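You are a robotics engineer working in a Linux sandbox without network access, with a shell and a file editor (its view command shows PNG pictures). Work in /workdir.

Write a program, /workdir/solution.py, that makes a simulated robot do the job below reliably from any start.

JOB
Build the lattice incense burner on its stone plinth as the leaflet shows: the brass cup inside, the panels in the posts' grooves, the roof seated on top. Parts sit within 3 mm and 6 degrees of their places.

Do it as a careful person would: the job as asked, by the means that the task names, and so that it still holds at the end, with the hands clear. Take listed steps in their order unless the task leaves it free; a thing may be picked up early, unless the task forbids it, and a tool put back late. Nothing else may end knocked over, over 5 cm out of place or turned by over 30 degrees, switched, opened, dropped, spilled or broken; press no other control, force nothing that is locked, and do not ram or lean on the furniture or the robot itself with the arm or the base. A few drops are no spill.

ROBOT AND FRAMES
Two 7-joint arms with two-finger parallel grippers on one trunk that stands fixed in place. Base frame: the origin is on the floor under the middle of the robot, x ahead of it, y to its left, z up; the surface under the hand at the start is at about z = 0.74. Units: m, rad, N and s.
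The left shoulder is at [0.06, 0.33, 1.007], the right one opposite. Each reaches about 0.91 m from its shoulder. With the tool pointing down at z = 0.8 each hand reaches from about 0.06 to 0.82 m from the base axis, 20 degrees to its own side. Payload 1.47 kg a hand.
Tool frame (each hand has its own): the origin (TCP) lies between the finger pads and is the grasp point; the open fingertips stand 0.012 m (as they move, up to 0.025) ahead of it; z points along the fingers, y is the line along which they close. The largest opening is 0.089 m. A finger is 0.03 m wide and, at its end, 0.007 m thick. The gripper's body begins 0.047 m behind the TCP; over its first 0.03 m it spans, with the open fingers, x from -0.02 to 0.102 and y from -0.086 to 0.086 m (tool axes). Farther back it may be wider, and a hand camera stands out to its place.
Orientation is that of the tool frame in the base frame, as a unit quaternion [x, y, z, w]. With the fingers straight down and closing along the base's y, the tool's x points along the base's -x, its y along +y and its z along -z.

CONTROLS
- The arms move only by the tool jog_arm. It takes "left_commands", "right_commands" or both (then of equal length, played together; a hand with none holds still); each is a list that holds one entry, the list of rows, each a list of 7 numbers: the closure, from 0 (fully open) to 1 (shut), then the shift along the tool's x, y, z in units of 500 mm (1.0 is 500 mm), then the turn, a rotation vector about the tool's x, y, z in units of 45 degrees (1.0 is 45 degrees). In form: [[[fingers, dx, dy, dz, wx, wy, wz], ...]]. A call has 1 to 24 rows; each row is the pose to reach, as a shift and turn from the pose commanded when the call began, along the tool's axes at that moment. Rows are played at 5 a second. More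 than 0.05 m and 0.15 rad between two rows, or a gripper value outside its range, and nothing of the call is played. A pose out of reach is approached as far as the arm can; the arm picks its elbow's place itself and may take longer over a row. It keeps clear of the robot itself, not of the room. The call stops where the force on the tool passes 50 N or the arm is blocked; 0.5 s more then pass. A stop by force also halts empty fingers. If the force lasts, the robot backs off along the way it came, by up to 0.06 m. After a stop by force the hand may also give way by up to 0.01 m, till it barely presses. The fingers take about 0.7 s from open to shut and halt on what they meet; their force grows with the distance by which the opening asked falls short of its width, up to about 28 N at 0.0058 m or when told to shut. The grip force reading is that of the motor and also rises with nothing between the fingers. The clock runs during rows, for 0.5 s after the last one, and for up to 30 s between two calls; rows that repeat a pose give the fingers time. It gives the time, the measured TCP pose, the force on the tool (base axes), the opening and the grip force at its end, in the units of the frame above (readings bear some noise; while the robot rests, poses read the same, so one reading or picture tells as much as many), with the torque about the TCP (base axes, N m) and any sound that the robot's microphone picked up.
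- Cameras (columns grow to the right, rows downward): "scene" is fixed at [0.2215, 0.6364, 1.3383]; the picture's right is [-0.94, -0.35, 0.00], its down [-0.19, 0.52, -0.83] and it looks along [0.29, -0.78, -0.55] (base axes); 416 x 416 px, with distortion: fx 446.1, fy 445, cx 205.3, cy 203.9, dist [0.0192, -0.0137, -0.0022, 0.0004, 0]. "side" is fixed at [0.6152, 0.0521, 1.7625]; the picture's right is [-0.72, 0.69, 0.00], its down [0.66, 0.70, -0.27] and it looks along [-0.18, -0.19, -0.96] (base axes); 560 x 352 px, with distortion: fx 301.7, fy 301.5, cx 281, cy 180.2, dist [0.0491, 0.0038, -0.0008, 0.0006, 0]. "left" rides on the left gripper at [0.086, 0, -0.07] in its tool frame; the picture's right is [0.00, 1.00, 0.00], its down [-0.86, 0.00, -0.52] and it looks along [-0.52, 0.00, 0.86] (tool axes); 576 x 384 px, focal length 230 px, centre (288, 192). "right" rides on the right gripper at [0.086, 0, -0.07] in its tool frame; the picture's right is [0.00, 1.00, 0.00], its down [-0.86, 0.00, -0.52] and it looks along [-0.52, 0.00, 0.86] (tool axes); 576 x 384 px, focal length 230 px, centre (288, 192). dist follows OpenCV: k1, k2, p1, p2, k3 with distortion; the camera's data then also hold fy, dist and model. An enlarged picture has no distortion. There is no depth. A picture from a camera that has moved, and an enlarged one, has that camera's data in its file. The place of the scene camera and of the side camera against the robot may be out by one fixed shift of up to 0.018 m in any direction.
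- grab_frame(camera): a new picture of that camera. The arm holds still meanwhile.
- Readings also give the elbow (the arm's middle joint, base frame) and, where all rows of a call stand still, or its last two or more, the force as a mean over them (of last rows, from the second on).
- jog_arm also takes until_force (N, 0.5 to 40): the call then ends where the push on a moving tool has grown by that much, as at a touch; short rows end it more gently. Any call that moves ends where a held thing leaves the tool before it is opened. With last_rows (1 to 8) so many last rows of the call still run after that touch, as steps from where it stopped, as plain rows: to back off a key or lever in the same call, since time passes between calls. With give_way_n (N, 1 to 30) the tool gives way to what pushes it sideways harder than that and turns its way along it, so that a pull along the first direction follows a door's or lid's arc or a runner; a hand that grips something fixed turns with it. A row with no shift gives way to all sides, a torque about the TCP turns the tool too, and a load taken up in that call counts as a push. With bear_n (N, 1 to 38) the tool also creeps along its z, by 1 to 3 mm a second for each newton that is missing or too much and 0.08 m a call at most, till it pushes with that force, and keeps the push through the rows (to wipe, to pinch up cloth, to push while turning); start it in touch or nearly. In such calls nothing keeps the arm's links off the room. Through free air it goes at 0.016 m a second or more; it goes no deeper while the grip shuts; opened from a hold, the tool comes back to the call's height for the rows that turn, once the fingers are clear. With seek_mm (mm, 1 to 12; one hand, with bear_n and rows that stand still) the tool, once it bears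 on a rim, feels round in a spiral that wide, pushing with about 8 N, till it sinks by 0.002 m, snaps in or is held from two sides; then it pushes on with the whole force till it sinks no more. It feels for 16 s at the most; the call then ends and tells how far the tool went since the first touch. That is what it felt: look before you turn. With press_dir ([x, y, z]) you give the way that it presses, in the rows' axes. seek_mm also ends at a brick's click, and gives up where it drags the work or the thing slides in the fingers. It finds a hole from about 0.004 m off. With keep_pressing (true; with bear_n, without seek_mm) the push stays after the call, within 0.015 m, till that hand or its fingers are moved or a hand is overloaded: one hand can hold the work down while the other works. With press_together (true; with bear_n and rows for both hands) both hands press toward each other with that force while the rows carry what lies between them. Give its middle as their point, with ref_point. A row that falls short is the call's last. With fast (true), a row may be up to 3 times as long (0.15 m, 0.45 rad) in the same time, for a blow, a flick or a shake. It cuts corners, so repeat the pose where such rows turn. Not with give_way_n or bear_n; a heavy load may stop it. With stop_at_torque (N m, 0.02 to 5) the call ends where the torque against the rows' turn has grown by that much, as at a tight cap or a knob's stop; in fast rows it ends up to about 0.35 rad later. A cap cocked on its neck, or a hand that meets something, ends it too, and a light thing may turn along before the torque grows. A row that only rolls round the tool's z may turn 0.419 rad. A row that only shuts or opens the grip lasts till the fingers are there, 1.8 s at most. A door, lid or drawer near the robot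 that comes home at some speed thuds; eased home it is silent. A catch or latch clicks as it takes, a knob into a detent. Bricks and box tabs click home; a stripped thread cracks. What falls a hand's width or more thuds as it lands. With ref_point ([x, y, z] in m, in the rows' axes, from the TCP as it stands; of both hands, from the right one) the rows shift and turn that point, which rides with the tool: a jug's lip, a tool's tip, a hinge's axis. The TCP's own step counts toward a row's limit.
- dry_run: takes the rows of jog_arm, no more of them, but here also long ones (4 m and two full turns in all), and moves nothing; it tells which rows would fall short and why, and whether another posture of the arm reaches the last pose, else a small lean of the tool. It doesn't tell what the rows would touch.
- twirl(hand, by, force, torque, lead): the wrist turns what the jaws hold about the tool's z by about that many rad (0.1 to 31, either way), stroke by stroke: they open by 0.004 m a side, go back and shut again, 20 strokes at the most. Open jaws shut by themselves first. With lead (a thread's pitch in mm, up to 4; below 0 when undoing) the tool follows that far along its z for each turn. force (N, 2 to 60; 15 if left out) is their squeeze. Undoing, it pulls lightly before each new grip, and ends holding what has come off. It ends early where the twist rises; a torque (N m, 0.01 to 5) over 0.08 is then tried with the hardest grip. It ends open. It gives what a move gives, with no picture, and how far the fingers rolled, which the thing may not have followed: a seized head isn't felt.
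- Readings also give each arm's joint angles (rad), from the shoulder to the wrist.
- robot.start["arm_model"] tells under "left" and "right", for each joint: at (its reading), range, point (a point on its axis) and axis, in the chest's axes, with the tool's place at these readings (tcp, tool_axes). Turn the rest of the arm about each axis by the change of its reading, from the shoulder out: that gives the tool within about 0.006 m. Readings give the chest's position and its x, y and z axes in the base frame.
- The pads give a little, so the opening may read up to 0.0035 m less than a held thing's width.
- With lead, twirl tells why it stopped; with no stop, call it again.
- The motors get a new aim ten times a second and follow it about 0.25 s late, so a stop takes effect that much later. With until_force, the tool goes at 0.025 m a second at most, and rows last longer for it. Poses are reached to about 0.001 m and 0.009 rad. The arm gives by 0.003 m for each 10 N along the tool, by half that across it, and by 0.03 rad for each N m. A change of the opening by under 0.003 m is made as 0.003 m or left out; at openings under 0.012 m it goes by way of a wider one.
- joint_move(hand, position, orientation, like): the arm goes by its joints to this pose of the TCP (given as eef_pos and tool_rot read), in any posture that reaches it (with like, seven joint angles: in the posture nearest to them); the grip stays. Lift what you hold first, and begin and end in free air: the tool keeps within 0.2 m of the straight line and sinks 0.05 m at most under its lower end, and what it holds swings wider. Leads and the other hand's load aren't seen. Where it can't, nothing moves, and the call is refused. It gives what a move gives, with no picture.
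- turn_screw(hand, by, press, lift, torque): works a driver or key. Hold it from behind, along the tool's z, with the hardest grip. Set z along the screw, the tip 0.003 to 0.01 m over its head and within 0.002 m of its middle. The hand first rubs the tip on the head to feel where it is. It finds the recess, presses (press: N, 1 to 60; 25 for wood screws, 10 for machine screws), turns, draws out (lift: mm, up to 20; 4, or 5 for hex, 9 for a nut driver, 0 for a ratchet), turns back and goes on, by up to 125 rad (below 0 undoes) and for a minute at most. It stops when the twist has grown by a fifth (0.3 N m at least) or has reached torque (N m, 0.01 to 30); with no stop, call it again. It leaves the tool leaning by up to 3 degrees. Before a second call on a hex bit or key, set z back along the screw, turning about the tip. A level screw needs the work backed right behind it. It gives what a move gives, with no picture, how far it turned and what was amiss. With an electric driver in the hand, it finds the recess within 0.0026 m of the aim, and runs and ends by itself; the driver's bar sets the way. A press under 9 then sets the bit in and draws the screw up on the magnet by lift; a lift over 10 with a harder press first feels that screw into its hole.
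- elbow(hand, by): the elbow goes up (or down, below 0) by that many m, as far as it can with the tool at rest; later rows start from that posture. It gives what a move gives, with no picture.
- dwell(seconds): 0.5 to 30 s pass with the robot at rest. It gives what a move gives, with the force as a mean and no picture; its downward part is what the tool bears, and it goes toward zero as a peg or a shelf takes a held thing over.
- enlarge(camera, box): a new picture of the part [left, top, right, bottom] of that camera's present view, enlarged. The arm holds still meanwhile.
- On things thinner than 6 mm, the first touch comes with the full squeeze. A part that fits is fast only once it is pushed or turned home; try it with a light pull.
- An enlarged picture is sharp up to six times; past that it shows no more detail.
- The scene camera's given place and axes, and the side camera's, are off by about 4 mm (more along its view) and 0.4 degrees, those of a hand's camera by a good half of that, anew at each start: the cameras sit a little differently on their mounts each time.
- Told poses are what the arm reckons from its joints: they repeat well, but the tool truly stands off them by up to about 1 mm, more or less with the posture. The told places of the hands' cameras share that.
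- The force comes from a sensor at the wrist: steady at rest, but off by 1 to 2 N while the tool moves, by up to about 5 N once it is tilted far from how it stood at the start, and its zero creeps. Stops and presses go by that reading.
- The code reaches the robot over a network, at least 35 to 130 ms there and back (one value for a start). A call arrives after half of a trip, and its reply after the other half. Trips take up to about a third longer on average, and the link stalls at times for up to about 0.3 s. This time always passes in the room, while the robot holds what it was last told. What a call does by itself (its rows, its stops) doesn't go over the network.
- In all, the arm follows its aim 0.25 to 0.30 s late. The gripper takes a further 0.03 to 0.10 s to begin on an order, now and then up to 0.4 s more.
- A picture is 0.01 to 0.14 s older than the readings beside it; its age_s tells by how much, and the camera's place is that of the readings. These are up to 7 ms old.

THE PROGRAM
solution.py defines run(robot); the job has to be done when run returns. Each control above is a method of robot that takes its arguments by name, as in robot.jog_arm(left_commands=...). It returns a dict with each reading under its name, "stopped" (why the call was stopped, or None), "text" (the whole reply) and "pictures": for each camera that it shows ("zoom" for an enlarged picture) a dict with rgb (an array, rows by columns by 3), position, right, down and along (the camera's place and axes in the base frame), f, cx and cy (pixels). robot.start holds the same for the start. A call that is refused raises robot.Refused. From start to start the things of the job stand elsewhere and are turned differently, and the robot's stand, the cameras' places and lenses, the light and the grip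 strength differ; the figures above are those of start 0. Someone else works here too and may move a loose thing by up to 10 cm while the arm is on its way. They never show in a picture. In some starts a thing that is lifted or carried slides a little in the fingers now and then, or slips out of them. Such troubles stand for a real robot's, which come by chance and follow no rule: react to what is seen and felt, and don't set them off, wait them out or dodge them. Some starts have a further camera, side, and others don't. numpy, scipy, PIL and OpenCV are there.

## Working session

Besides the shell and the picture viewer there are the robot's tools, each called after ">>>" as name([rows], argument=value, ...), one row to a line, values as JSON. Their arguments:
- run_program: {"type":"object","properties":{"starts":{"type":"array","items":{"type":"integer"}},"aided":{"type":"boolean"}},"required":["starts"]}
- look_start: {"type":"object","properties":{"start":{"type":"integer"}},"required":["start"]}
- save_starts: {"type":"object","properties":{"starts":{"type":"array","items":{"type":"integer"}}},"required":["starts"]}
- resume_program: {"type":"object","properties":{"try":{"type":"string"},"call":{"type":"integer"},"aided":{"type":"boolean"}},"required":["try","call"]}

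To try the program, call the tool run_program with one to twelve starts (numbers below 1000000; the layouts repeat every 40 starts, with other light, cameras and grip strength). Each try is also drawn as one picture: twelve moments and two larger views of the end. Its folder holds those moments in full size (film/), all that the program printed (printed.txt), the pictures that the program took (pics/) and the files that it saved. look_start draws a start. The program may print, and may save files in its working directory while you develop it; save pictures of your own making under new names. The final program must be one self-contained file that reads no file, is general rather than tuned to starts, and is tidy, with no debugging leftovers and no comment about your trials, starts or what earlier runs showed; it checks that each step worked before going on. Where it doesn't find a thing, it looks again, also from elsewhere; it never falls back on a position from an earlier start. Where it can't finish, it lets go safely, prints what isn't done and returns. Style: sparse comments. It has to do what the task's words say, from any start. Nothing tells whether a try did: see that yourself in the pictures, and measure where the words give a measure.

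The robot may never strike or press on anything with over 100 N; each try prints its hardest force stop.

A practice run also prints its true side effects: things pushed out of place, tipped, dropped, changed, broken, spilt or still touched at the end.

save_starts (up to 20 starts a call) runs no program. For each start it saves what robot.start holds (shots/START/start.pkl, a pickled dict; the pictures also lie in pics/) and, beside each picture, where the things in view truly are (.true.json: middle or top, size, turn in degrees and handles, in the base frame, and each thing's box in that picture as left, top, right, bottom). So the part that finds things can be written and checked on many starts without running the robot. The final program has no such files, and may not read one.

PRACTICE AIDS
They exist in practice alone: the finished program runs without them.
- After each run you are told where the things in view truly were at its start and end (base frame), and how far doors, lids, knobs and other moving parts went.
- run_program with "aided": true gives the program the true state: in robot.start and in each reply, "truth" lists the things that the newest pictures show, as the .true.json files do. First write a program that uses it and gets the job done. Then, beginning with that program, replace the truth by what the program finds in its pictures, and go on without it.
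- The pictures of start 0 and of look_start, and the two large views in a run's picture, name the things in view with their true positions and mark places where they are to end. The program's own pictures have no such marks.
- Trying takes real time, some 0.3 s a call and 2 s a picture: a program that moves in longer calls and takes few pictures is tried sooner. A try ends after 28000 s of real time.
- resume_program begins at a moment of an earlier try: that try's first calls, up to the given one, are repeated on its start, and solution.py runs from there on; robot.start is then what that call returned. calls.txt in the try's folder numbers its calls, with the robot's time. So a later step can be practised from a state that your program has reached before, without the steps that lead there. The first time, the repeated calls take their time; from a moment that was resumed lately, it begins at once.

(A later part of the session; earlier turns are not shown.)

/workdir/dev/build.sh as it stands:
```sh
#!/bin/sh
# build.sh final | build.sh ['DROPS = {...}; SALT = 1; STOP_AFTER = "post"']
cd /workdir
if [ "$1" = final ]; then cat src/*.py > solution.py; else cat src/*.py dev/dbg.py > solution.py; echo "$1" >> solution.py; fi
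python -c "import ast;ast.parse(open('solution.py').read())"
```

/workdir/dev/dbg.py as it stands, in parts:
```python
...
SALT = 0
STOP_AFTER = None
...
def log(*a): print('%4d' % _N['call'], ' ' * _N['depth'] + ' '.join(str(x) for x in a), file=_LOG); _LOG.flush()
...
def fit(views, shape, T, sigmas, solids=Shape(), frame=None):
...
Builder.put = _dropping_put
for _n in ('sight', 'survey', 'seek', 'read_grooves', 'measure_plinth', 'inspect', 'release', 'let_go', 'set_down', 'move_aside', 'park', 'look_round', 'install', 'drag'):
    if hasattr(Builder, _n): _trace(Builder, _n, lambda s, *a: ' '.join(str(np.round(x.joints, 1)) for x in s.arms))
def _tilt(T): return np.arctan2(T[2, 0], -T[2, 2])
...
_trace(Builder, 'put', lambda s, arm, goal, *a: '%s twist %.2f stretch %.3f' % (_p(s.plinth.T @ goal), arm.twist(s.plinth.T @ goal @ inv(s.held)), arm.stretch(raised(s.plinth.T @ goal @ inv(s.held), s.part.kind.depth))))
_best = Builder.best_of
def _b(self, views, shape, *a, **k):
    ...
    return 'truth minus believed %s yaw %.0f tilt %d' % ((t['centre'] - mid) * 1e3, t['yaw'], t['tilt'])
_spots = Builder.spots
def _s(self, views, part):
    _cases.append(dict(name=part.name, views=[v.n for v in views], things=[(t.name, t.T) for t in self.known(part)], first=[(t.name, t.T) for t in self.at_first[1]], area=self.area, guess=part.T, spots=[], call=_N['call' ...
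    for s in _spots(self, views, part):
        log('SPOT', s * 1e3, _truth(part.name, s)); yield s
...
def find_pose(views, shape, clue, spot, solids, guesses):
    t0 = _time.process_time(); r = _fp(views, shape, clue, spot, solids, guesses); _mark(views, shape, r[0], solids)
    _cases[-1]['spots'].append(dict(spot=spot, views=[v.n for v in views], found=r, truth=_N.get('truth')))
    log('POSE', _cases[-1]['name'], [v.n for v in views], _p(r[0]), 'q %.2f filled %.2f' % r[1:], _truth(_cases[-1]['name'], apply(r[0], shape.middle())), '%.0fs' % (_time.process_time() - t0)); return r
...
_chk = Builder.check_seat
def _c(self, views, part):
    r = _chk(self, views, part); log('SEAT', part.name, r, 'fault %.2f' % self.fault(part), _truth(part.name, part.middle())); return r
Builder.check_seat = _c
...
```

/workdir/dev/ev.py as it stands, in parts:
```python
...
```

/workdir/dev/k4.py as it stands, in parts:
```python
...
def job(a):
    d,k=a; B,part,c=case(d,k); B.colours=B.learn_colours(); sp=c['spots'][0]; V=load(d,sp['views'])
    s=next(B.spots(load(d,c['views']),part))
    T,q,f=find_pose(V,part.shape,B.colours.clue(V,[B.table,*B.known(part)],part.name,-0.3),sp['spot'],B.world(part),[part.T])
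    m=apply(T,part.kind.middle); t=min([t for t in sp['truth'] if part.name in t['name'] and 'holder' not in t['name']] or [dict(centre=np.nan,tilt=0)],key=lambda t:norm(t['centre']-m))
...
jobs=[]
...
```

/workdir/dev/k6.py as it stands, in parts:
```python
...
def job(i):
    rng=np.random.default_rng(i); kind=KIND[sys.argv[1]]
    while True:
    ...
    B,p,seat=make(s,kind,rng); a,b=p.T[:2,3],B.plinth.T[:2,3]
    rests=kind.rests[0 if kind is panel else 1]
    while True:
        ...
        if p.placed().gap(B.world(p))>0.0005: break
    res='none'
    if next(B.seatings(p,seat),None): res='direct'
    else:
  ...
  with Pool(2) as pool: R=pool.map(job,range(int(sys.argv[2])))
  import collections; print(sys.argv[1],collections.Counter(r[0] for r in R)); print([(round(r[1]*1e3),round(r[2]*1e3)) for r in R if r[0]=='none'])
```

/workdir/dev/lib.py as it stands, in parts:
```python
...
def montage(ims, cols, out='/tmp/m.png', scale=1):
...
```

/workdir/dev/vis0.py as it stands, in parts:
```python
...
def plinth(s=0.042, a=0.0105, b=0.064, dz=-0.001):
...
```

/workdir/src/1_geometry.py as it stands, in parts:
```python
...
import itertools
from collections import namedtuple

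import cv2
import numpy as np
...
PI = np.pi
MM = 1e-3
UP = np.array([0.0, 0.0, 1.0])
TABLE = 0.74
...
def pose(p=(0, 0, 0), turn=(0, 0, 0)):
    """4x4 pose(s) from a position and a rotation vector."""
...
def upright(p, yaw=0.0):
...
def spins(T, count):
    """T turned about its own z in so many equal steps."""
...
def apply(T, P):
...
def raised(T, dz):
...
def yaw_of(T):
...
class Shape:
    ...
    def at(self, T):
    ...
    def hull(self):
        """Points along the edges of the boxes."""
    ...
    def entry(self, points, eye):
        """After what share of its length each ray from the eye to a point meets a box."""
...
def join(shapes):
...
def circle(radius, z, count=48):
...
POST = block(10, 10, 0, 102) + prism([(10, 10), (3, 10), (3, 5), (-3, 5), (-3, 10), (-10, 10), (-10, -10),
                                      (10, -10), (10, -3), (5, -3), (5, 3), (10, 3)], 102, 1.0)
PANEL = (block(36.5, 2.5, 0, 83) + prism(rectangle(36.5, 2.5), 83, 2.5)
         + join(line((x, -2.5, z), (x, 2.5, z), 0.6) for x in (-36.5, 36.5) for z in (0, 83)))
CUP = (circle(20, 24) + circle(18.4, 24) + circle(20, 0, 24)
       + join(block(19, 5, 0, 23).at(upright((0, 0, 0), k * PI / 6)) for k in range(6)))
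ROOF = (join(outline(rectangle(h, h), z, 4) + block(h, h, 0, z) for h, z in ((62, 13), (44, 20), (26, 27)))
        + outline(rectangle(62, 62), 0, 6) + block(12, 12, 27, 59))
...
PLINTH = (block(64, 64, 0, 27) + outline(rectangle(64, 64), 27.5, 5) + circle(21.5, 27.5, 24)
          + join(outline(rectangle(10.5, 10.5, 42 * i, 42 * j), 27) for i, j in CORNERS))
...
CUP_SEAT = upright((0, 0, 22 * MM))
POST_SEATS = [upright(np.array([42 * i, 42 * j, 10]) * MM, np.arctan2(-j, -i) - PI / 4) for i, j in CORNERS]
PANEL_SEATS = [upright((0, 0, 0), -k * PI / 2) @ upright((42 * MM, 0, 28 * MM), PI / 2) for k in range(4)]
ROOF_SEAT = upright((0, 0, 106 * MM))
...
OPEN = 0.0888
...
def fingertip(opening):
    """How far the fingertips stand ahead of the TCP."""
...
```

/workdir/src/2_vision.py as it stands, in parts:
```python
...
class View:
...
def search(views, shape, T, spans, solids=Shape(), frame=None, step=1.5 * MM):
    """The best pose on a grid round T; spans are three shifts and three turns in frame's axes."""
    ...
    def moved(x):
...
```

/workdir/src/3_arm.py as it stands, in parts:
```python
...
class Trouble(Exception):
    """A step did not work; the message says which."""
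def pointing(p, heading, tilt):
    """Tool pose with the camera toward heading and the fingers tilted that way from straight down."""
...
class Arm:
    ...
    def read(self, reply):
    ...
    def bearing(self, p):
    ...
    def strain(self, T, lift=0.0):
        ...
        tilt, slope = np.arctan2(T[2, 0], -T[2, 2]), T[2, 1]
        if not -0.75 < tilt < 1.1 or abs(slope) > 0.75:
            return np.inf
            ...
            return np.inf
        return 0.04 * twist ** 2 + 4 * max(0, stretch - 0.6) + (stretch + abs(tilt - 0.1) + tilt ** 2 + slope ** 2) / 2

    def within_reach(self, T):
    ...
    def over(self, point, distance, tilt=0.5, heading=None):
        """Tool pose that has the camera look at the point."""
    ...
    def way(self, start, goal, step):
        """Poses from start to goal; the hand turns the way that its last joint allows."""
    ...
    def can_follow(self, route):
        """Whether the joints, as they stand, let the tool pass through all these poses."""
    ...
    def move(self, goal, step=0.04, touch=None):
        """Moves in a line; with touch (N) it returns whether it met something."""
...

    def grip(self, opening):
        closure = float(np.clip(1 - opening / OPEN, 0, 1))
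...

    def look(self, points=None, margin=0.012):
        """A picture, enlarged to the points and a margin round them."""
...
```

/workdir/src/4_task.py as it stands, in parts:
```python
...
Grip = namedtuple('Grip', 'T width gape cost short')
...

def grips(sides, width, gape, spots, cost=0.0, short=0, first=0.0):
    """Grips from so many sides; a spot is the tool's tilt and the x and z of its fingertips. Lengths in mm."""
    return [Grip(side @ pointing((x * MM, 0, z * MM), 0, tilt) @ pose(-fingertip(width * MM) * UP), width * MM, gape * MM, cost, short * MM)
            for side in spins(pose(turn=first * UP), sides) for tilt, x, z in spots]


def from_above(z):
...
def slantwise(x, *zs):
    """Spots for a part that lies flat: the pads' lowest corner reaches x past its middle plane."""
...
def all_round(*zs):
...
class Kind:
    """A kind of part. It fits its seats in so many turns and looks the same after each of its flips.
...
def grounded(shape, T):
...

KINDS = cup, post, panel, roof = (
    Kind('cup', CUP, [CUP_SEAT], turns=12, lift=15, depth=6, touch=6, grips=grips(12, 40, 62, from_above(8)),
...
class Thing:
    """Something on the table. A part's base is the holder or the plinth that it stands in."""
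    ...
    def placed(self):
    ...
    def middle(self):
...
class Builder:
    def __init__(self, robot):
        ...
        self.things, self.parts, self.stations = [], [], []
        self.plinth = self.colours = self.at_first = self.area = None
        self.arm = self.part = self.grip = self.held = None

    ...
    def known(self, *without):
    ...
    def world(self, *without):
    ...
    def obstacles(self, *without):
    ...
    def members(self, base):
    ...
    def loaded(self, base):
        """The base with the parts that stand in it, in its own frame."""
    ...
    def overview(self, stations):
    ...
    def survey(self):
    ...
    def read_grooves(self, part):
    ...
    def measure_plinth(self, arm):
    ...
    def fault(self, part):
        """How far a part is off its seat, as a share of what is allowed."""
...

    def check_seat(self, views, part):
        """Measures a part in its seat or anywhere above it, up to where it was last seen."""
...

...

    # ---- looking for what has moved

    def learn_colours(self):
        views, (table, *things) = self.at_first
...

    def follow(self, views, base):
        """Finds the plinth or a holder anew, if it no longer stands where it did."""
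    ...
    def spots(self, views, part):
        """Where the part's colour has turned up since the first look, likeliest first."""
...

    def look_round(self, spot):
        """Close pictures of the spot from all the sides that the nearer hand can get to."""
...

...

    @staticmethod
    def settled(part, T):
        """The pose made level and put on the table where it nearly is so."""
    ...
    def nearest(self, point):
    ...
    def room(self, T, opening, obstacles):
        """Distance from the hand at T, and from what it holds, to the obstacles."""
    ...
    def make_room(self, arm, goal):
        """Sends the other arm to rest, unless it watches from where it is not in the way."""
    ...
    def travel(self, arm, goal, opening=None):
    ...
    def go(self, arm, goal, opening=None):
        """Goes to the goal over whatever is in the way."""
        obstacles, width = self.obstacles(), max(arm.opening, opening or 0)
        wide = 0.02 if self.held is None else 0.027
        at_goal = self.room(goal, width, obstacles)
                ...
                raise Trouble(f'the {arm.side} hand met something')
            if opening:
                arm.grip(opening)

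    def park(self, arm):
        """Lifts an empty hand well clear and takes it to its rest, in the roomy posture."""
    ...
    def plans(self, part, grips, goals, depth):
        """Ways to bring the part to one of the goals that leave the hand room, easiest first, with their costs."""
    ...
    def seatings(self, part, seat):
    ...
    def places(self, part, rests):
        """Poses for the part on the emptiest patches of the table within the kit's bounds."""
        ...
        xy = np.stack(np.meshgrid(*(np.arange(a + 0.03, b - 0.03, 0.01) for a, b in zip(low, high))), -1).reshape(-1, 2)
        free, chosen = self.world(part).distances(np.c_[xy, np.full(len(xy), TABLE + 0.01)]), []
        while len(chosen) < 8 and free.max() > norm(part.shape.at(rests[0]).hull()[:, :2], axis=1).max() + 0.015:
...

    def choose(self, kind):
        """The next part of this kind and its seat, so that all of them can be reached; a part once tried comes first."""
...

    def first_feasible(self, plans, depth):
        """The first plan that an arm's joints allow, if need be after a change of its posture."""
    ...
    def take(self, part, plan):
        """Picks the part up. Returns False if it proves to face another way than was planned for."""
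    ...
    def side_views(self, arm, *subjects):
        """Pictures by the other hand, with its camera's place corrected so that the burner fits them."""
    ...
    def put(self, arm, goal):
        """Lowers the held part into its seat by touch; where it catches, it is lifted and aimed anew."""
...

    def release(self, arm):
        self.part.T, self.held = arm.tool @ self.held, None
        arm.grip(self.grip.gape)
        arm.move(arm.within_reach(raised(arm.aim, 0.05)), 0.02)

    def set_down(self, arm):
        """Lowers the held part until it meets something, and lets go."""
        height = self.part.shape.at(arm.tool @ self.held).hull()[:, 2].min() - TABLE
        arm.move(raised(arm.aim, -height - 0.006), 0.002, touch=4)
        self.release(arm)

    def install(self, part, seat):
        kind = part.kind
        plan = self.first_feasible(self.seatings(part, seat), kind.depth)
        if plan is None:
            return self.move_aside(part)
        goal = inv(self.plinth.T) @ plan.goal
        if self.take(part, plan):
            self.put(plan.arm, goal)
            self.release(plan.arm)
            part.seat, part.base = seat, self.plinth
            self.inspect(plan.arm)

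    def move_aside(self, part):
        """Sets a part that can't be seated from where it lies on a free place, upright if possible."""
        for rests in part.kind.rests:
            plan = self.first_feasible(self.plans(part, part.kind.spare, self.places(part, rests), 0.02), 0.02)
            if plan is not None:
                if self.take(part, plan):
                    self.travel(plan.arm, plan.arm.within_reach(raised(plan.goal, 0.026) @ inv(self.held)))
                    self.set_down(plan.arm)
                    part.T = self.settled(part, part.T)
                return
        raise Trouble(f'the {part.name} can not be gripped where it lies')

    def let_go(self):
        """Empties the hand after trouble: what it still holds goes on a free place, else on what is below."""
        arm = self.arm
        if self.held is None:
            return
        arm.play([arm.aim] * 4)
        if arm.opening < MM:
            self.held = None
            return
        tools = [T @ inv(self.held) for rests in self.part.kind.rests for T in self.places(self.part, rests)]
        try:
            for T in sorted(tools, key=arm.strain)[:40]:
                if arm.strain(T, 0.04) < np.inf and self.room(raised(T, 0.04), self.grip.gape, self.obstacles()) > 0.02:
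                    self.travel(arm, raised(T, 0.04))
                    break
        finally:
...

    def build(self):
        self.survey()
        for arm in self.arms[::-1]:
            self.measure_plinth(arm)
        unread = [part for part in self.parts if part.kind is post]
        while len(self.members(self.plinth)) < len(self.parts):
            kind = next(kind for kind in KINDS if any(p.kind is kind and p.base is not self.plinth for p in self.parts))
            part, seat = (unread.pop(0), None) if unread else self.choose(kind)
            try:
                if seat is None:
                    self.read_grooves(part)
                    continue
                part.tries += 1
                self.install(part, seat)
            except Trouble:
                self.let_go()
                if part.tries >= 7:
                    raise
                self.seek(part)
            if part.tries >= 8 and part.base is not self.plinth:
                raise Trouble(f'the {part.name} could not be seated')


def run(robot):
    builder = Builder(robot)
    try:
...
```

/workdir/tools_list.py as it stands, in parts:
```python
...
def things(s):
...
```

View /tmp/m.png

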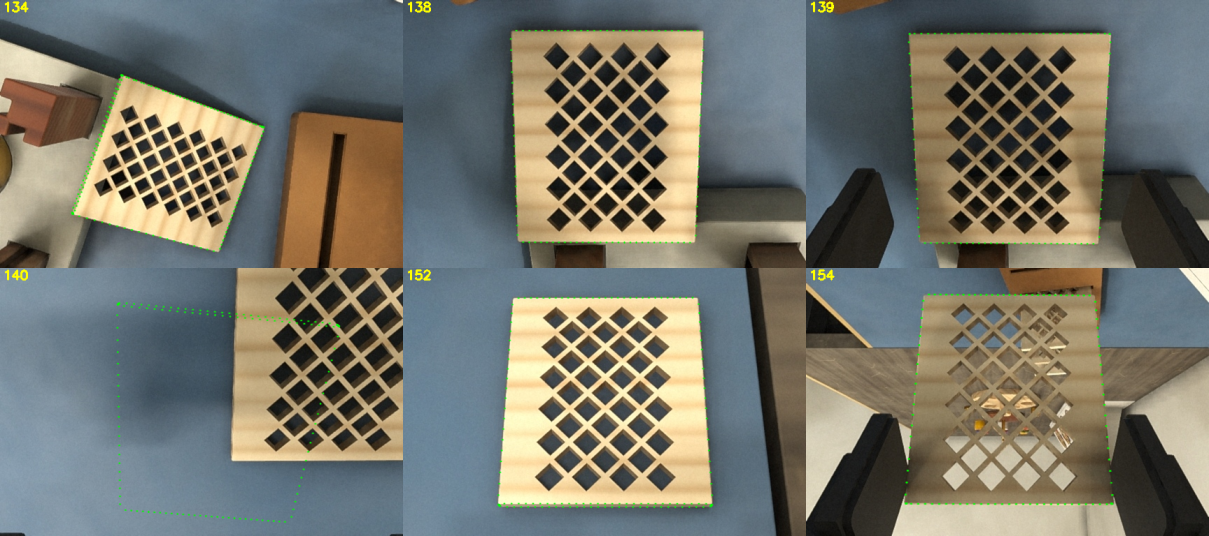

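```bash
cd /workdir; python - <<'EOF'
s=open('src/3_arm.py').read()
s=s.replace("abs(slope) > 0.75","abs(slope) > 0.84")
s=s.replace('''        return 0.04 * twist ** 2 + 4 * max(0, stretch - 0.6) + (stretch + abs(tilt - 0.1) + tilt ** 2 + slope ** 2) / 2
''','''        return 0.04 * twist ** 2 + 4 * max(0, stretch - 0.6, 0.36 - stretch) + (stretch + abs(tilt - 0.1) + tilt ** 2 + slope ** 2) / 2
''')
s=s.replace('''    def grip(self, opening):''','''    def rub(self, shift, force):
        """Moves by the shift while bearing down with that force."""
        self.play(self.way(self.aim, pose(shift) @ self.aim, 0.004), bear_n=force, press_dir=(-self.aim[2, :3]).tolist())
        self.aim, self.settled = self.tool, 1

    def grip(self, opening):''')
open('src/3_arm.py','w').write(s)

s=open('src/1_geometry.py').read()
s=s.replace("from collections import namedtuple\n","from collections import namedtuple\nfrom functools import cached_property\n")
open('src/1_geometry.py','w').write(s)

s=open('src/4_task.py').read()
s=s.replace('''def grips(sides, width, gape, spots, cost=0.0, short=0, first=0.0):
    """Grips from so many sides; a spot is the tool's tilt and the x and z of its fingertips. Lengths in mm."""
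    return [Grip(side @ pointing((x * MM, 0, z * MM), 0, tilt) @ pose(-fingertip(width * MM) * UP), width * MM, gape * MM, cost, short * MM)
            for side in spins(pose(turn=first * UP), sides) for tilt, x, z in spots]
''','''def grips(sides, width, gape, spots, cost=0.0, short=0, frame=pose()):
    """Grips from so many sides; a spot is the tool's tilt and its fingertips' x and z in the frame. Lengths in mm."""
    tools = [frame @ pointing((x * MM, 0, z * MM), 0, tilt) @ pose(-fingertip(width * MM) * UP) for tilt, x, z in spots]
    return [Grip(side @ T, width * MM, gape * MM, cost, short * MM) for side in spins(pose(), sides) for T in tools]
''')
a=s.index("KINDS = cup, post"); b=s.index("RACKS =")
s=s[:a]+'''BY_EDGES = [grip for short in (20, 30, 45)
            for grip in grips(2, 73, 88.8, slantwise(1.8, 74), 2 + short / 100, short, pose(turn=UP * PI / 2))]
BY_RIM = [grip for turn, reach in ((0, 48.5), (PI / 4, 67)) for s in (-1, 1)
          for grip in grips(4, 13, 29, [(0, 0, reach)], 0.5 + turn, 0, upright(6.5 * MM * UP, turn) @ pose(turn=(s * PI / 2, 0, 0)))]
KINDS = cup, post, panel, roof = (
    Kind('cup', CUP, [CUP_SEAT], turns=12, lift=15, depth=6, touch=6, grips=grips(12, 40, 62, from_above(8)),
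         spare=grips(12, 40, 56, all_round(5, 19), 0.5), rests=(0, PI / 2)),
    Kind('post', POST, POST_SEATS, turns=1, lift=22, depth=18, touch=6, grips=grips(4, 20, 42, from_above(66)),
         spare=grips(4, 20, 32, slantwise(8, 93, 77, 62), 0.5), flips=[np.array([1, 1, 0]) * PI / 2 ** 0.5], rests=(0, PI / 2)),
    Kind('panel', PANEL, PANEL_SEATS, turns=2, lift=28, depth=84, touch=3,
         grips=grips(2, 5, 22, from_above(38)) + grips(2, 5, 22, from_above(46), 0.1) + BY_EDGES,
         flips=[(PI, 0, 0)], rests=(PI / 2, 0), faces=2),
    Kind('roof', ROOF, [ROOF_SEAT], turns=4, lift=15, depth=6, touch=6, grips=grips(8, 24, 52, from_above(30)),
         spare=BY_RIM, rests=(0, 0.62)))

'''+s[b:]
s=s.replace("self.plinth = self.colours = self.at_first","self.plinth = self.at_first")
s=s.replace('''    def learn_colours(self):''','''    @cached_property
    def colours(self):''')
a=s.index("    def check_seat("); b=s.index("    # ---- looking for what has moved")
s=s[:a]+'''    def check_seat(self, views, part, rise):
        """Measures a part in its seat or up to rise above it. Returns whether it sits well."""
        solids, seat = self.world(part), self.plinth.T @ part.seat
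        play, lean = {cup: (1.5 * MM, 0.02), post: (0.3 * MM, 0.015), panel: (0.5 * MM, 0.015), roof: (2 * MM, 0.03)}[part.kind]
        sigmas = (play, play, 0.4 * MM, lean, lean, 0 if part.kind.round else 0.03)
        part.T, match = fit(views, part.shape, seat, sigmas, solids)
        if rise:
            high = search(views, part.shape, raised(seat, rise / 2), (play, play, rise / 2, 0, 0, 0), solids, step=MM)
            high, better = fit(views, part.shape, high, sigmas, solids)
            if better > match + 0.08:
                part.T, match = high, better
        return match > 0.35 and self.fault(part) < 0.9

    def inspect(self, arm, newest):
        """Looks at the burner, twice if in doubt; a part that sits badly counts as loose again."""
        doubted = [newest] if newest.kind is roof else self.members(self.plinth)
        for tilt in (0.5, 0.7):
            self.travel(arm, arm.over(apply(self.plinth.T, (0, 0, 0.1)), 0.24, tilt), OPEN)
            views = [arm.look(self.loaded(self.plinth).at(self.plinth.T).points)]
            self.shift(self.plinth, fit(views, PLINTH, self.plinth.T, (2 * MM, 2 * MM, MM, 0, 0, 0.01), self.world(self.plinth))[0])
            views += self.side_views(arm)
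            doubted = [part for part in doubted if not self.check_seat(views, part, (self.grip.short + 8 * MM) * (part is newest))]
            if not doubted:
                return
        for part in doubted:
            part.base = None

'''+s[b:]
a=s.index("    def look_round("); b=s.index("    @staticmethod\n    def settled")
s=s[:a]+'''    def examine(self, part, spot):
        """Looks closely at the spot from all the sides that the nearer hand can get to. Returns whether the part is there."""
        arm, views = self.nearest(spot), []
        for turn, tilt in ((0, 1.05), (-1.8, -0.1), (0, 0.5), (0, -0.1), (1.8, -0.1)):
            T = arm.over(spot, 0.32, tilt, arm.bearing(spot) + turn)
            self.make_room(arm, T)
            if self.room(T, OPEN, self.obstacles()) > 0.02 and arm.can_follow([T]):
                self.travel(arm, T, OPEN)
                views.append(arm.look([spot], 0.075))
        if len(views) < 2:
            return False
        clue = self.colours.clue(views, [self.table, *self.known(part)], part.name, -0.3)
        T, match, filled = find_pose(views, part.shape, clue, spot, self.world(part), [part.T])
        if match < 0.4 or filled < 0.1:
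            return False
        part.T = self.settled(part, T)
        return True

    def seek(self, part):
        """Looks over the whole table for a part that fell or was moved."""
        for arm in self.arms:
            self.park(arm)
        views = self.overview(self.stations)
        for base in self.things[:3]:
            self.follow(views, base)
        part.base = None
        if not any(self.examine(part, spot) for spot in itertools.chain(self.spots(views, part), [part.middle()])):
            raise Trouble(f'the {part.name} was not found again')
        self.measure_plinth(self.nearest(self.plinth.T[:3, 3]))

'''+s[b:]
s=s.replace("free, chosen = self.world(part).distances","free, chosen = self.world().distances")
s=s.replace('''    def choose(self, kind):''','''    def drags(self, part):
        """Plans to slide the part into the open under the shut fingertips."""
        middle, others, (low, high) = part.middle(), self.world(part), self.area
        top = middle + UP * (1 - part.placed().entry([middle], middle + UP)[0] + 0.012)
        presses = [Grip(inv(part.T) @ T @ pose((0.012, 0, -fingertip(0))), 0, 0, 0, 0) for tilt in (0.1, 0.3, 0.5, 0.7)
                   for T in (pointing(top, k * PI / 6, tilt) for k in range(12))]

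        def gap(shift):
            return part.shape.at(pose(shift + 3 * MM * UP) @ part.T).gap(others, 0.05)

        def promise(shift):
            end = middle + shift
            return gap(shift) - 0.3 * norm(end - self.nearest(end).shoulder) - norm(end[:2] - np.clip(end[:2], low, high))

        shares = (0.15, 0.3, 0.5, 0.75, 1)
        shifts = [length * T[:3, 0] for length in (0.04, 0.08) for T in spins(pose(), 24)]
        for shift in sorted((s for s in shifts if min(gap(share * s) for share in shares) > 0.5 * MM), key=promise)[::-1][:12]:
            for cost, plan in itertools.islice(self.plans(part, presses, [pose(shift) @ part.T], 0), 6):
                if all(self.room(pose(share * shift - 0.012 * UP) @ part.T @ plan.grip.T, 0, others) > 2 * MM for share in (0, *shares)):
                    yield cost, plan

    def choose(self, kind):''')
s=s.replace('''    def release(self, arm):
        self.part.T, self.held = arm.tool @ self.held, None
        arm.grip(self.grip.gape)
        arm.move(arm.within_reach(raised(arm.aim, 0.05)), 0.02)
''','''    def release(self, arm, away=UP):
        self.part.T, self.held = arm.tool @ self.held, None
        arm.grip(self.grip.gape)
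        arm.move(arm.within_reach(pose(0.055 * away) @ arm.aim), 0.02)
''')
s=s.replace('''touch=4)
        self.release(arm)
''','''touch=4)
        self.release(arm, -arm.aim[:3, 2])
''')
a=s.index("    def install("); b=s.index("    def let_go(")
s=s[:a]+'''    def install(self, part, seat):
        """Seats the part. Like the next two, it returns False if there is no way to."""
        plan = self.first_feasible(self.seatings(part, seat), part.kind.depth)
        if plan and self.take(part, plan):
            self.put(plan.arm, inv(self.plinth.T) @ plan.goal)
            self.release(plan.arm)
            part.seat, part.base = seat, self.plinth
            self.inspect(plan.arm, part)
        return bool(plan)

    def move_aside(self, part):
        """Sets the part on a free place, from where it can be gripped better."""
        for rests in part.kind.rests:
            plan = self.first_feasible(self.plans(part, part.kind.spare, self.places(part, rests), 0.02), 0.02)
            if plan and self.take(part, plan):
                self.travel(plan.arm, plan.arm.within_reach(raised(plan.goal, 0.026) @ inv(self.held)))
                self.set_down(plan.arm)
                self.confirm(part)
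            if plan:
                return True
        return False

    def drag(self, part):
        plan = self.first_feasible(self.drags(part), 0)
        if plan:
            arm, shift = plan.arm, plan.goal[:3, 3] - part.T[:3, 3]
            self.travel(arm, part.T @ plan.grip.T, 0)
            if arm.move(raised(arm.aim, -0.02), 0.002, touch=4):
                arm.rub(shift, 6)
                part.T = plan.goal
            arm.move(arm.within_reach(raised(arm.aim, 0.04)), 0.02)
            self.confirm(part)
        return bool(plan)

    def confirm(self, part):
        if not self.examine(part, part.middle()):
            raise Trouble(f'the {part.name} is not where it was left')

'''+s[b:]
a=s.index("    def build(self):"); b=s.index("def run(robot):")
s=s[:a]+'''    def build(self):
        self.survey()
        for arm in self.arms[::-1]:
            self.measure_plinth(arm)
        for part in self.members(self.things[1]):
            try:
                self.read_grooves(part)
            except Trouble:
                self.seek(part)
        while loose := [part.kind for part in self.parts if part.base is not self.plinth]:
            part, seat = self.choose(min(loose, key=KINDS.index))
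            part.tries += 1
            if part.tries > 10:
                raise Trouble(f'the {part.name} could not be seated')
            try:
                if self.install(part, seat) or self.move_aside(part) or self.drag(part):
                    continue
            except Trouble:
                self.let_go()
                self.seek(part)
                continue
            raise Trouble(f'the {part.name} can not be gripped where it lies')


'''+s[b:]
s=s.replace('''            if opening:
                arm.grip(opening)''','''            if opening is not None:
                arm.grip(opening)''')
s=s.replace('''        obstacles, width = self.obstacles(), max(arm.opening, opening or 0)
''','''        obstacles, width = self.obstacles(), arm.opening if opening is None else opening
''')
open('src/4_task.py','w').write(s)
s=open('dev/dbg.py').read()
s=s.replace("'look_round'","'examine'").replace("def _c(self, views, part):\n    r = _chk(self, views, part)","def _c(self, views, part, rise):\n    r = _chk(self, views, part, rise)")
s=s.replace('''_spots = Builder.spots
def _s(self, views, part):
    _cases.append(dict(name=part.name, views=[v.n for v in views], things=[(t.name, t.T) for t in self.known(part)], first=[(t.name, t.T) for t in self.at_first[1]], area=self.area, guess=part.T, spots=[], call=_N['call']))
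''','''_spots = Builder.spots; _exam = Builder.examine
def _e(self, part, spot):
    _cases.append(dict(name=part.name, views=_N.get('over', list(range(6))), things=[(t.name, t.T) for t in self.known(part)], first=[(t.name, t.T) for t in self.at_first[1]], area=self.area, guess=part.T, spots=[], call=_N['call']))
    return _exam(self, part, spot)
Builder.examine = _e
def _s(self, views, part):
    _N['over'] = [v.n for v in views]
''')
s=s.replace("_cases[-1]['spots'].append","_cases[-1]['spots'].append")
s=s.replace("_best = Builder.best_of","""_rub = Arm.rub
def _r(self, shift, force): log('> drag rub', self.side, shift * 1e3, 'tilt %.2f' % _tilt(self.aim)); _rub(self, shift, force)
Arm.rub = _r
_best = Builder.best_of""").replace(", 'drag'):","):")
open('dev/dbg.py','w').write(s)
s=open('dev/k4.py').read().replace("B.colours=B.learn_colours(); ","");open('dev/k4.py','w').write(s)
s=open('dev/k6.py').read()
s=s.replace("    res='none'\n","""    res=[]
    for _ in range(6):
        if next(B.seatings(p,seat),None): res.append('direct'); break
        pl=None
        for j,r in enumerate(kind.rests):
            pl=next(B.plans(p,kind.spare,B.places(p,r),.02),None)
            if pl: res.append('rest%d'%j); break
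        else:
            pl=next(B.drags(p),None); res.append('drag' if pl else 'none')
        if not pl: break
        p.T=pl[1].goal
        if kind is roof and res[-1]=='rest1': p.T=upright((*p.middle()[:2],TABLE),yaw_of(p.T))
    return ' '.join(res),p.placed().gap(B.world(p)),min(norm(p.middle()-x.shoulder) for x in B.arms)
    res='none'
""").replace("if r[0]=='none'","if 'none' in r[0]").replace("rests=kind.rests[0 if kind is panel else 1]","rests=kind.rests[0 if kind is panel else 1] if kind is not roof else [grounded(ROOF,pose(turn=(2.478,0,0)))]")
open('dev/k6.py','w').write(s)
EOF
export OMP_NUM_THREADS=1; time python dev/k6.py post 60; python dev/k6.py panel 60; python dev/k6.py cup 30; python dev/k6.py roof 40
```

```text
post Counter({'rest0 direct': 33, 'drag rest0 direct': 7, 'rest1 rest0 direct': 7, 'none': 6, 'drag drag drag drag drag drag': 3, 'drag drag rest0 direct': 3, 'drag rest1 rest0 direct': 1})
[(35, 842), (11, 666), (1, 727), (26, 917), (6, 812), (3, 763)]
panel Counter({'direct': 38, 'rest0 direct': 13, 'drag direct': 7, 'drag rest0 direct': 2})
[]
cup Counter({'rest0 direct': 15, 'rest1 rest1 rest1 rest1 rest1 rest1': 5, 'drag rest0 direct': 3, 'rest1 rest1 rest0 direct': 3, 'drag rest1 rest1 rest1 rest1 rest1': 2, 'drag drag rest1 rest1 rest1 rest1': 1, 'rest1 rest0 direct': 1})
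[]
roof Counter({'rest1 direct': 32, 'drag drag rest1 direct': 4, 'drag rest1 direct': 2, 'drag drag drag drag drag drag': 2})
[]
real	0m37.593s
user	1m12.143s
sys	0m0.717s
```

```bash
cd /workdir; python - <<'EOF'
s=open('src/4_task.py').read()
s=s.replace('''    def drags(self, part):''','''    def asides(self, part, seat, rests):
        """Plans to set the part on a free place in one of these rests, from where it can be taken further."""
        kind, verdicts = part.kind, {}
        for cost, plan in self.plans(part, kind.spare, self.places(part, rests), 0.02):
            if id(plan.goal) not in verdicts:
                if len(verdicts) > 60:
                    return
                there = Thing(part.name, part.shape, plan.goal, kind)
                better = [T @ rest for T in spins(pose(there.middle() * [1, 1, 0]), 12) for rest in kind.rests[0]]
                onward = self.seatings(there, seat) if rests is kind.rests[0] else self.plans(there, kind.spare, better, 0.02)
                verdicts[id(plan.goal)] = any(onward)
            if verdicts[id(plan.goal)]:
                yield cost, plan

    def drags(self, part):''')
s=s.replace("def move_aside(self, part):","def move_aside(self, part, seat):").replace("self.first_feasible(self.plans(part, part.kind.spare, self.places(part, rests), 0.02), 0.02)","self.first_feasible(self.asides(part, seat, rests), 0.02)").replace("self.move_aside(part)","self.move_aside(part, seat)")
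s=s.replace("for tilt in (0.1, 0.3, 0.5, 0.7)\n","for tilt in np.arange(0.1, 1, 0.2)\n")
open('src/4_task.py','w').write(s)
s=open('dev/k6.py').read()
s=s.replace("pl=next(B.plans(p,kind.spare,B.places(p,r),.02),None)\n","pl=next(B.asides(p,seat,r),None)\n")
s=s.replace("    res=[]\n","    res=[]; T0=p.T\n").replace("    return ' '.join(res),","""    if res[-1]!='direct':
        im=np.full((400,600,3),255,np.uint8); px=lambda P:np.c_[300-(P[:,1]-B.plinth.T[1,3])*600,250-(P[:,0]-B.plinth.T[0,3])*600].astype(int)
        for sh,col in ((B.world(p),(0,0,0)),(p.shape.at(T0),(0,0,255)),(p.placed(),(255,0,0))):
            for u in px(sh.hull()): cv2.circle(im,tuple(u),1,col,-1)
        cv2.putText(im,'%d x%.2f '%(i,B.plinth.T[0,3])+' '.join(res),(5,390),0,.6,(0,0,0),2); cv2.imwrite('/tmp/f_%s_%d.png'%(kind.name,i),im)
    return ' '.join(res),""")
open('dev/k6.py','w').write(s)
EOF
export OMP_NUM_THREADS=1; rm -f /tmp/f_*; time python dev/k6.py post 60; python dev/k6.py cup 30; python dev/k6.py roof 40; python - <<'EOF'
exec(open('/workdir/dev/lib.py').read())
montage([cv2.imread(f) for f in sorted(glob.glob('/tmp/f_*'))][:12],4,scale=.55)
EOF
```

```text
post Counter({'rest0 direct': 33, 'drag rest0 direct': 7, 'rest1 rest0 direct': 7, 'none': 6, 'drag drag drag drag drag drag': 3, 'drag drag rest0 direct': 3, 'drag rest1 rest0 direct': 1})
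[(35, 842), (11, 666), (1, 727), (26, 917), (6, 812), (3, 763)]
cup Counter({'rest0 direct': 15, 'rest1 rest0 direct': 9, 'drag rest0 direct': 3, 'drag rest1 rest0 direct': 2, 'drag drag rest1 rest0 direct': 1})
[]
roof Counter({'rest1 direct': 32, 'drag drag rest1 direct': 4, 'drag rest1 direct': 2, 'drag drag drag drag drag drag': 2})
[]
real	0m38.461s
user	1m14.073s
sys	0m0.780s
```

View /tmp/m.png

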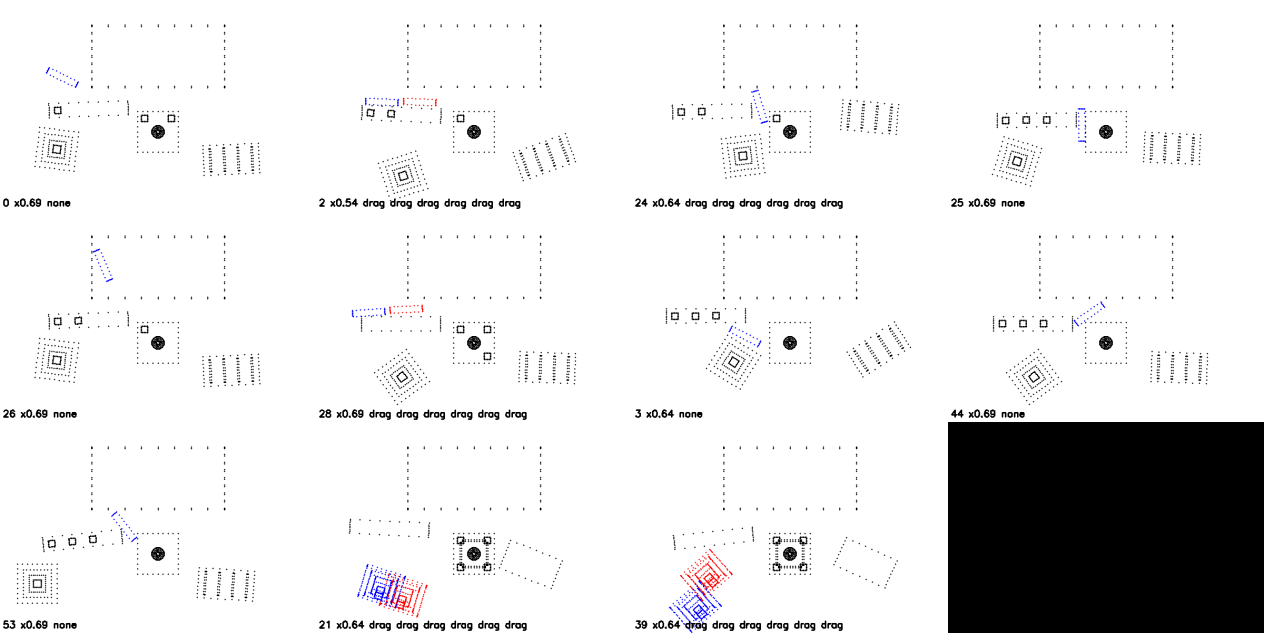

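```bash
cd /workdir
dev/build.sh 'DROPS.update(cup=1, post=2, panel=1, roof=1)'
```

```text
(no output)
```

>>> run_program(starts=[18,22,19,24,25,27], aided=true)

```text
start 18: the program ran to its end; ended at 985 s after 702 calls; force stops 0; side effects: none; picture: runs/023_start18/film.png
truly, at the start (base frame, m): brass ash cup middle [0.495, 0.077, 0.752], turned 15.0 degrees; grooved post middle [0.674, 0.45, 0.797], turned -98.0 degrees; grooved post middle [0.666, 0.386, 0.797], turned -8.0 degrees; grooved post middle [0.657, 0.321, 0.797], turned -98.0 degrees; grooved post middle [0.648, 0.257, 0.797], turned 172.0 degrees; lattice panel middle [0.589, -0.086, 0.787], turned 11.0 degrees; lattice panel middle [0.597, -0.129, 0.787], turned 11.0 degrees; lattice panel middle [0.606, -0.173, 0.787], turned 11.0 degrees; lattice panel middle [0.614, -0.216, 0.787], turned 11.0 degrees; stepped roof middle [0.537, 0.371, 0.769], turned -82.0 degrees; panel holder middle [0.601, -0.151, 0.753], turned -79.0 degrees; black thumb nut middle [0.51, 0.71, 0.752], turned -90.0 degrees; stone plinth middle [0.64, 0.11, 0.754], turned -90.0 degrees; brass collar middle [0.51, 0.8, 0.744], turned -90.0 degrees; swivel cover middle [0.6, 0.73, 0.746], turned -87.0 degrees
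truly, at the end (base frame, m): brass ash cup middle [0.64, 0.11, 0.774], turned 16.0 degrees; grooved post middle [0.682, 0.152, 0.801], turned -180.0 degrees; grooved post middle [0.598, 0.152, 0.801], turned -91.0 degrees; grooved post middle [0.598, 0.068, 0.801], turned 0.0 degrees; grooved post middle [0.682, 0.068, 0.801], turned 90.0 degrees; lattice panel middle [0.682, 0.109, 0.809], turned -90.0 degrees; lattice panel middle [0.64, 0.152, 0.809], turned 0.0 degrees; lattice panel middle [0.598, 0.11, 0.809], turned 90.0 degrees; lattice panel middle [0.64, 0.068, 0.809], turned 0.0 degrees; stepped roof middle [0.64, 0.11, 0.875], turned 0.0 degrees; carousel disc middle [0.627, -0.69, 0.765], turned -70.0 degrees; swivel cover middle [0.6, 0.73, 0.746], turned -87.0 degrees; dark tier middle [0.7, 0.73, 0.751], turned -93.0 degrees

start 22: the program ran to its end; ended at 1186 s after 787 calls; force stops 0; side effects: none; picture: runs/023_start22/film.png
truly, at the start (base frame, m): brass ash cup middle [0.527, -0.101, 0.752], turned -163.0 degrees; grooved post middle [0.701, 0.489, 0.797], turned -94.0 degrees; grooved post middle [0.697, 0.424, 0.797], turned -4.0 degrees; grooved post middle [0.692, 0.359, 0.797], turned -94.0 degrees; grooved post middle [0.687, 0.294, 0.797], turned 176.0 degrees; lattice panel middle [0.695, -0.06, 0.787], turned 1.0 degrees; lattice panel middle [0.696, -0.104, 0.787], turned 1.0 degrees; lattice panel middle [0.696, -0.148, 0.787], turned 1.0 degrees; lattice panel middle [0.697, -0.192, 0.787], turned 1.0 degrees; stepped roof middle [0.58, 0.394, 0.769], turned -178.0 degrees; black thumb nut middle [0.51, 0.71, 0.752], turned -90.0 degrees; carousel disc middle [0.627, -0.69, 0.765], turned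 -70.0 degrees; brass collar middle [0.51, 0.8, 0.744], turned -90.0 degrees; swivel cover middle [0.6, 0.73, 0.746], turned -87.0 degrees; carousel foot middle [0.617, -0.94, 0.786], turned -90.0 degrees
truly, at the end (base frame, m): brass ash cup middle [0.64, 0.109, 0.774], turned -106.0 degrees; grooved post middle [0.682, 0.068, 0.801], turned 90.0 degrees; grooved post middle [0.598, 0.068, 0.801], turned 1.0 degrees; grooved post middle [0.598, 0.152, 0.801], turned -90.0 degrees; grooved post middle [0.682, 0.152, 0.801], turned 180.0 degrees; lattice panel middle [0.682, 0.11, 0.809], turned -90.0 degrees; lattice panel middle [0.64, 0.068, 0.809], turned 0.0 degrees; lattice panel middle [0.598, 0.111, 0.809], turned 91.0 degrees; lattice panel middle [0.639, 0.152, 0.809], turned 0.0 degrees; stepped roof middle [0.6, 0.285, 0.769], turned -172.0 degrees; black thumb nut middle [0.51, 0.71, 0.752], turned -90.0 degrees; carousel disc middle [0.627, -0.69, 0.765], turned -70.0 degrees; swivel cover middle [0.6, 0.73, 0.746], turned -87.0 degrees; brass collar middle [0.51, 0.8, 0.744], turned -90.0 degrees; dark tier middle [0.7, 0.73, 0.751], turned -93.0 degrees

start 19: the program ran to its end; ended at 60 s after 36 calls; force stops 0; side effects: none; picture: runs/023_start19/film.png
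truly, at the start (base frame, m): brass ash cup middle [0.549, -0.086, 0.752], turned -70.0 degrees; grooved post middle [0.754, 0.431, 0.797], turned -86.0 degrees; grooved post middle [0.758, 0.366, 0.797], turned 4.0 degrees; grooved post middle [0.762, 0.301, 0.797], turned -86.0 degrees; grooved post middle [0.766, 0.237, 0.797], turned -176.0 degrees; lattice panel middle [0.669, -0.082, 0.787], turned 1.0 degrees; lattice panel middle [0.67, -0.126, 0.787], turned 1.0 degrees; lattice panel middle [0.671, -0.17, 0.787], turned 1.0 degrees; lattice panel middle [0.672, -0.214, 0.787], turned 1.0 degrees; stepped roof middle [0.565, 0.219, 0.769], turned -179.0 degrees; black thumb nut middle [0.56, 0.66, 0.752], turned -90.0 degrees; brass collar middle [0.56, 0.75, 0.744], turned -90.0 degrees; panel holder middle [0.67, -0.148, 0.753], turned -89.0 degrees; swivel cover middle [0.65, 0.68, 0.746], turned -87.0 degrees; stone plinth middle [0.69, 0.06, 0.754], turned -90.0 degrees
truly, at the end (base frame, m): brass ash cup middle [0.549, -0.086, 0.752], turned -70.0 degrees; grooved post middle [0.754, 0.431, 0.797], turned -86.0 degrees; grooved post middle [0.758, 0.366, 0.797], turned 4.0 degrees; grooved post middle [0.762, 0.301, 0.797], turned -86.0 degrees; grooved post middle [0.766, 0.237, 0.797], turned -176.0 degrees; lattice panel middle [0.669, -0.082, 0.787], turned 1.0 degrees; lattice panel middle [0.67, -0.126, 0.787], turned 1.0 degrees; lattice panel middle [0.671, -0.17, 0.787], turned 1.0 degrees; lattice panel middle [0.672, -0.214, 0.787], turned 1.0 degrees; stepped roof middle [0.565, 0.219, 0.769], turned -179.0 degrees; black thumb nut middle [0.56, 0.66, 0.752], turned -90.0 degrees; brass collar middle [0.56, 0.75, 0.744], turned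 -90.0 degrees; swivel cover middle [0.65, 0.68, 0.746], turned -87.0 degrees; carousel disc middle [0.677, -0.74, 0.765], turned -70.0 degrees; dark tier middle [0.75, 0.68, 0.751], turned -93.0 degrees

start 24: the program ran to its end; ended at 1303 s after 873 calls; force stops 0; side effects: none; picture: runs/023_start24/film.png
truly, at the start (base frame, m): brass ash cup middle [0.487, -0.357, 0.752], turned 169.0 degrees; grooved post middle [0.638, 0.326, 0.797], turned -93.0 degrees; grooved post middle [0.636, 0.261, 0.797], turned -3.0 degrees; grooved post middle [0.633, 0.196, 0.797], turned -93.0 degrees; grooved post middle [0.63, 0.131, 0.797], turned 177.0 degrees; lattice panel middle [0.615, -0.184, 0.787], turned -1.0 degrees; lattice panel middle [0.614, -0.228, 0.787], turned -1.0 degrees; lattice panel middle [0.613, -0.272, 0.787], turned -1.0 degrees; lattice panel middle [0.613, -0.316, 0.787], turned -1.0 degrees; stepped roof middle [0.443, 0.109, 0.769], turned -1.0 degrees; stone plinth middle [0.54, -0.04, 0.754], turned -90.0 degrees; panel holder middle [0.614, -0.25, 0.753], turned -91.0 degrees; post holder middle [0.634, 0.229, 0.75], turned -93.0 degrees; leaflet middle [0.79, -0.018, 0.873], turned -92.0 degrees
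truly, at the end (base frame, m): brass ash cup middle [0.541, -0.04, 0.774], turned -152.0 degrees; grooved post middle [0.582, 0.002, 0.801], turned 180.0 degrees; grooved post middle [0.498, -0.082, 0.801], turned 0.0 degrees; grooved post middle [0.498, 0.002, 0.801], turned -90.0 degrees; grooved post middle [0.582, -0.082, 0.801], turned 90.0 degrees; lattice panel middle [0.541, -0.082, 0.809], turned 0.0 degrees; lattice panel middle [0.54, 0.002, 0.809], turned 0.0 degrees; lattice panel middle [0.498, -0.04, 0.809], turned -90.0 degrees; lattice panel middle [0.582, -0.04, 0.809], turned 90.0 degrees; stepped roof middle [0.541, -0.039, 0.874], turned -90.0 degrees; swivel cover middle [0.5, 0.58, 0.746], turned -87.0 degrees; black thumb nut middle [0.41, 0.56, 0.752], turned -90.0 degrees; dark tier middle [0.6, 0.58, 0.751], turned -93.0 degrees; carousel disc middle [0.527, -0.84, 0.765], turned -70.0 degrees; leaflet middle [0.79, 0.78, 0.873], turned -90.0 degrees

start 25: the program ran to its end; ended at 543 s after 361 calls; force stops 0; side effects: none; picture: runs/023_start25/film.png
truly, at the start (base frame, m): brass ash cup middle [0.697, -0.327, 0.752], turned 141.0 degrees; grooved post middle [0.698, 0.377, 0.797], turned -114.0 degrees; grooved post middle [0.671, 0.318, 0.797], turned -24.0 degrees; grooved post middle [0.645, 0.259, 0.797], turned -114.0 degrees; grooved post middle [0.618, 0.2, 0.797], turned 156.0 degrees; lattice panel middle [0.602, -0.067, 0.787], turned -16.0 degrees; lattice panel middle [0.59, -0.11, 0.787], turned -16.0 degrees; lattice panel middle [0.578, -0.152, 0.787], turned -16.0 degrees; lattice panel middle [0.566, -0.194, 0.787], turned -16.0 degrees; stepped roof middle [0.473, 0.169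, 0.769], turned 80.0 degrees; panel holder middle [0.584, -0.131, 0.753], turned -106.0 degrees; black thumb nut middle [0.51, 0.66, 0.752], turned -90.0 degrees; brass collar middle [0.51, 0.75, 0.744], turned -90.0 degrees; swivel cover middle [0.6, 0.68, 0.746], turned -87.0 degrees; stone plinth middle [0.64, 0.06, 0.754], turned -90.0 degrees
truly, at the end (base frame, m): brass ash cup middle [0.641, 0.06, 0.774], turned 16.0 degrees; grooved post middle [0.682, 0.102, 0.801], turned -180.0 degrees; grooved post middle [0.598, 0.018, 0.801], turned 0.0 degrees; grooved post middle [0.601, 0.128, 0.778], turned -90.0 degrees; grooved post middle [0.682, 0.018, 0.801], turned 90.0 degrees; lattice panel middle [0.601, -0.067, 0.787], turned -16.0 degrees; lattice panel middle [0.59, -0.11, 0.787], turned -16.0 degrees; lattice panel middle [0.578, -0.152, 0.787], turned -16.0 degrees; lattice panel middle [0.566, -0.194, 0.787], turned -16.0 degrees; stepped roof middle [0.473, 0.169, 0.769], turned 80.0 degrees; black thumb nut middle [0.51, 0.66, 0.752], turned -90.0 degrees; swivel cover middle [0.6, 0.68, 0.746], turned -87.0 degrees; brass collar middle [0.51, 0.75, 0.744], turned -90.0 degrees; carousel disc middle [0.627, -0.74, 0.765], turned -70.0 degrees; dark tier middle [0.7, 0.68, 0.751], turned -93.0 degrees; bottom tier middle [0.65, 0.88, 0.793], turned -90.0 degrees

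start 27: the program ran to its end; ended at 620 s after 439 calls; force stops 0; side effects: none; picture: runs/023_start27/film.png
truly, at the start (base frame, m): brass ash cup middle [0.507, 0.127, 0.752], turned -156.0 degrees; grooved post middle [0.682, 0.402, 0.797], turned -68.0 degrees; grooved post middle [0.706, 0.341, 0.797], turned 22.0 degrees; grooved post middle [0.73, 0.281, 0.797], turned -68.0 degrees; grooved post middle [0.754, 0.22, 0.797], turned -158.0 degrees; lattice panel middle [0.569, -0.103, 0.787], turned -1.0 degrees; lattice panel middle [0.568, -0.147, 0.787], turned -1.0 degrees; lattice panel middle [0.568, -0.191, 0.787], turned -1.0 degrees; lattice panel middle [0.567, -0.235, 0.787], turned -1.0 degrees; stepped roof middle [0.557, 0.358, 0.769], turned 95.0 degrees; panel holder middle [0.568, -0.169, 0.753], turned -91.0 degrees; stone plinth middle [0.64, 0.06, 0.754], turned -90.0 degrees; black thumb nut middle [0.51, 0.66, 0.752], turned -90.0 degrees; brass collar middle [0.51, 0.75, 0.744], turned -90.0 degrees; leaflet middle [0.856, -0.062, 0.873], turned -94.0 degrees; swivel cover middle [0.6, 0.68, 0.746], turned -87.0 degrees
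truly, at the end (base frame, m): brass ash cup middle [0.64, 0.059, 0.774], turned -162.0 degrees; grooved post middle [0.598, 0.102, 0.801], turned -90.0 degrees; grooved post middle [0.683, 0.018, 0.801], turned 90.0 degrees; grooved post middle [0.598, 0.018, 0.801], turned 0.0 degrees; grooved post middle [0.682, 0.102, 0.801], turned -180.0 degrees; lattice panel middle [0.656, 0.049, 0.817], turned -103.0 degrees; lattice panel middle [0.568, -0.147, 0.787], turned -1.0 degrees; lattice panel middle [0.568, -0.191, 0.787], turned -1.0 degrees; lattice panel middle [0.567, -0.235, 0.787], turned -1.0 degrees; stepped roof middle [0.557, 0.358, 0.769], turned 95.0 degrees; carousel disc middle [0.627, -0.74, 0.765], turned -70.0 degrees; dark tier middle [0.7, 0.68, 0.751], turned -93.0 degrees
```

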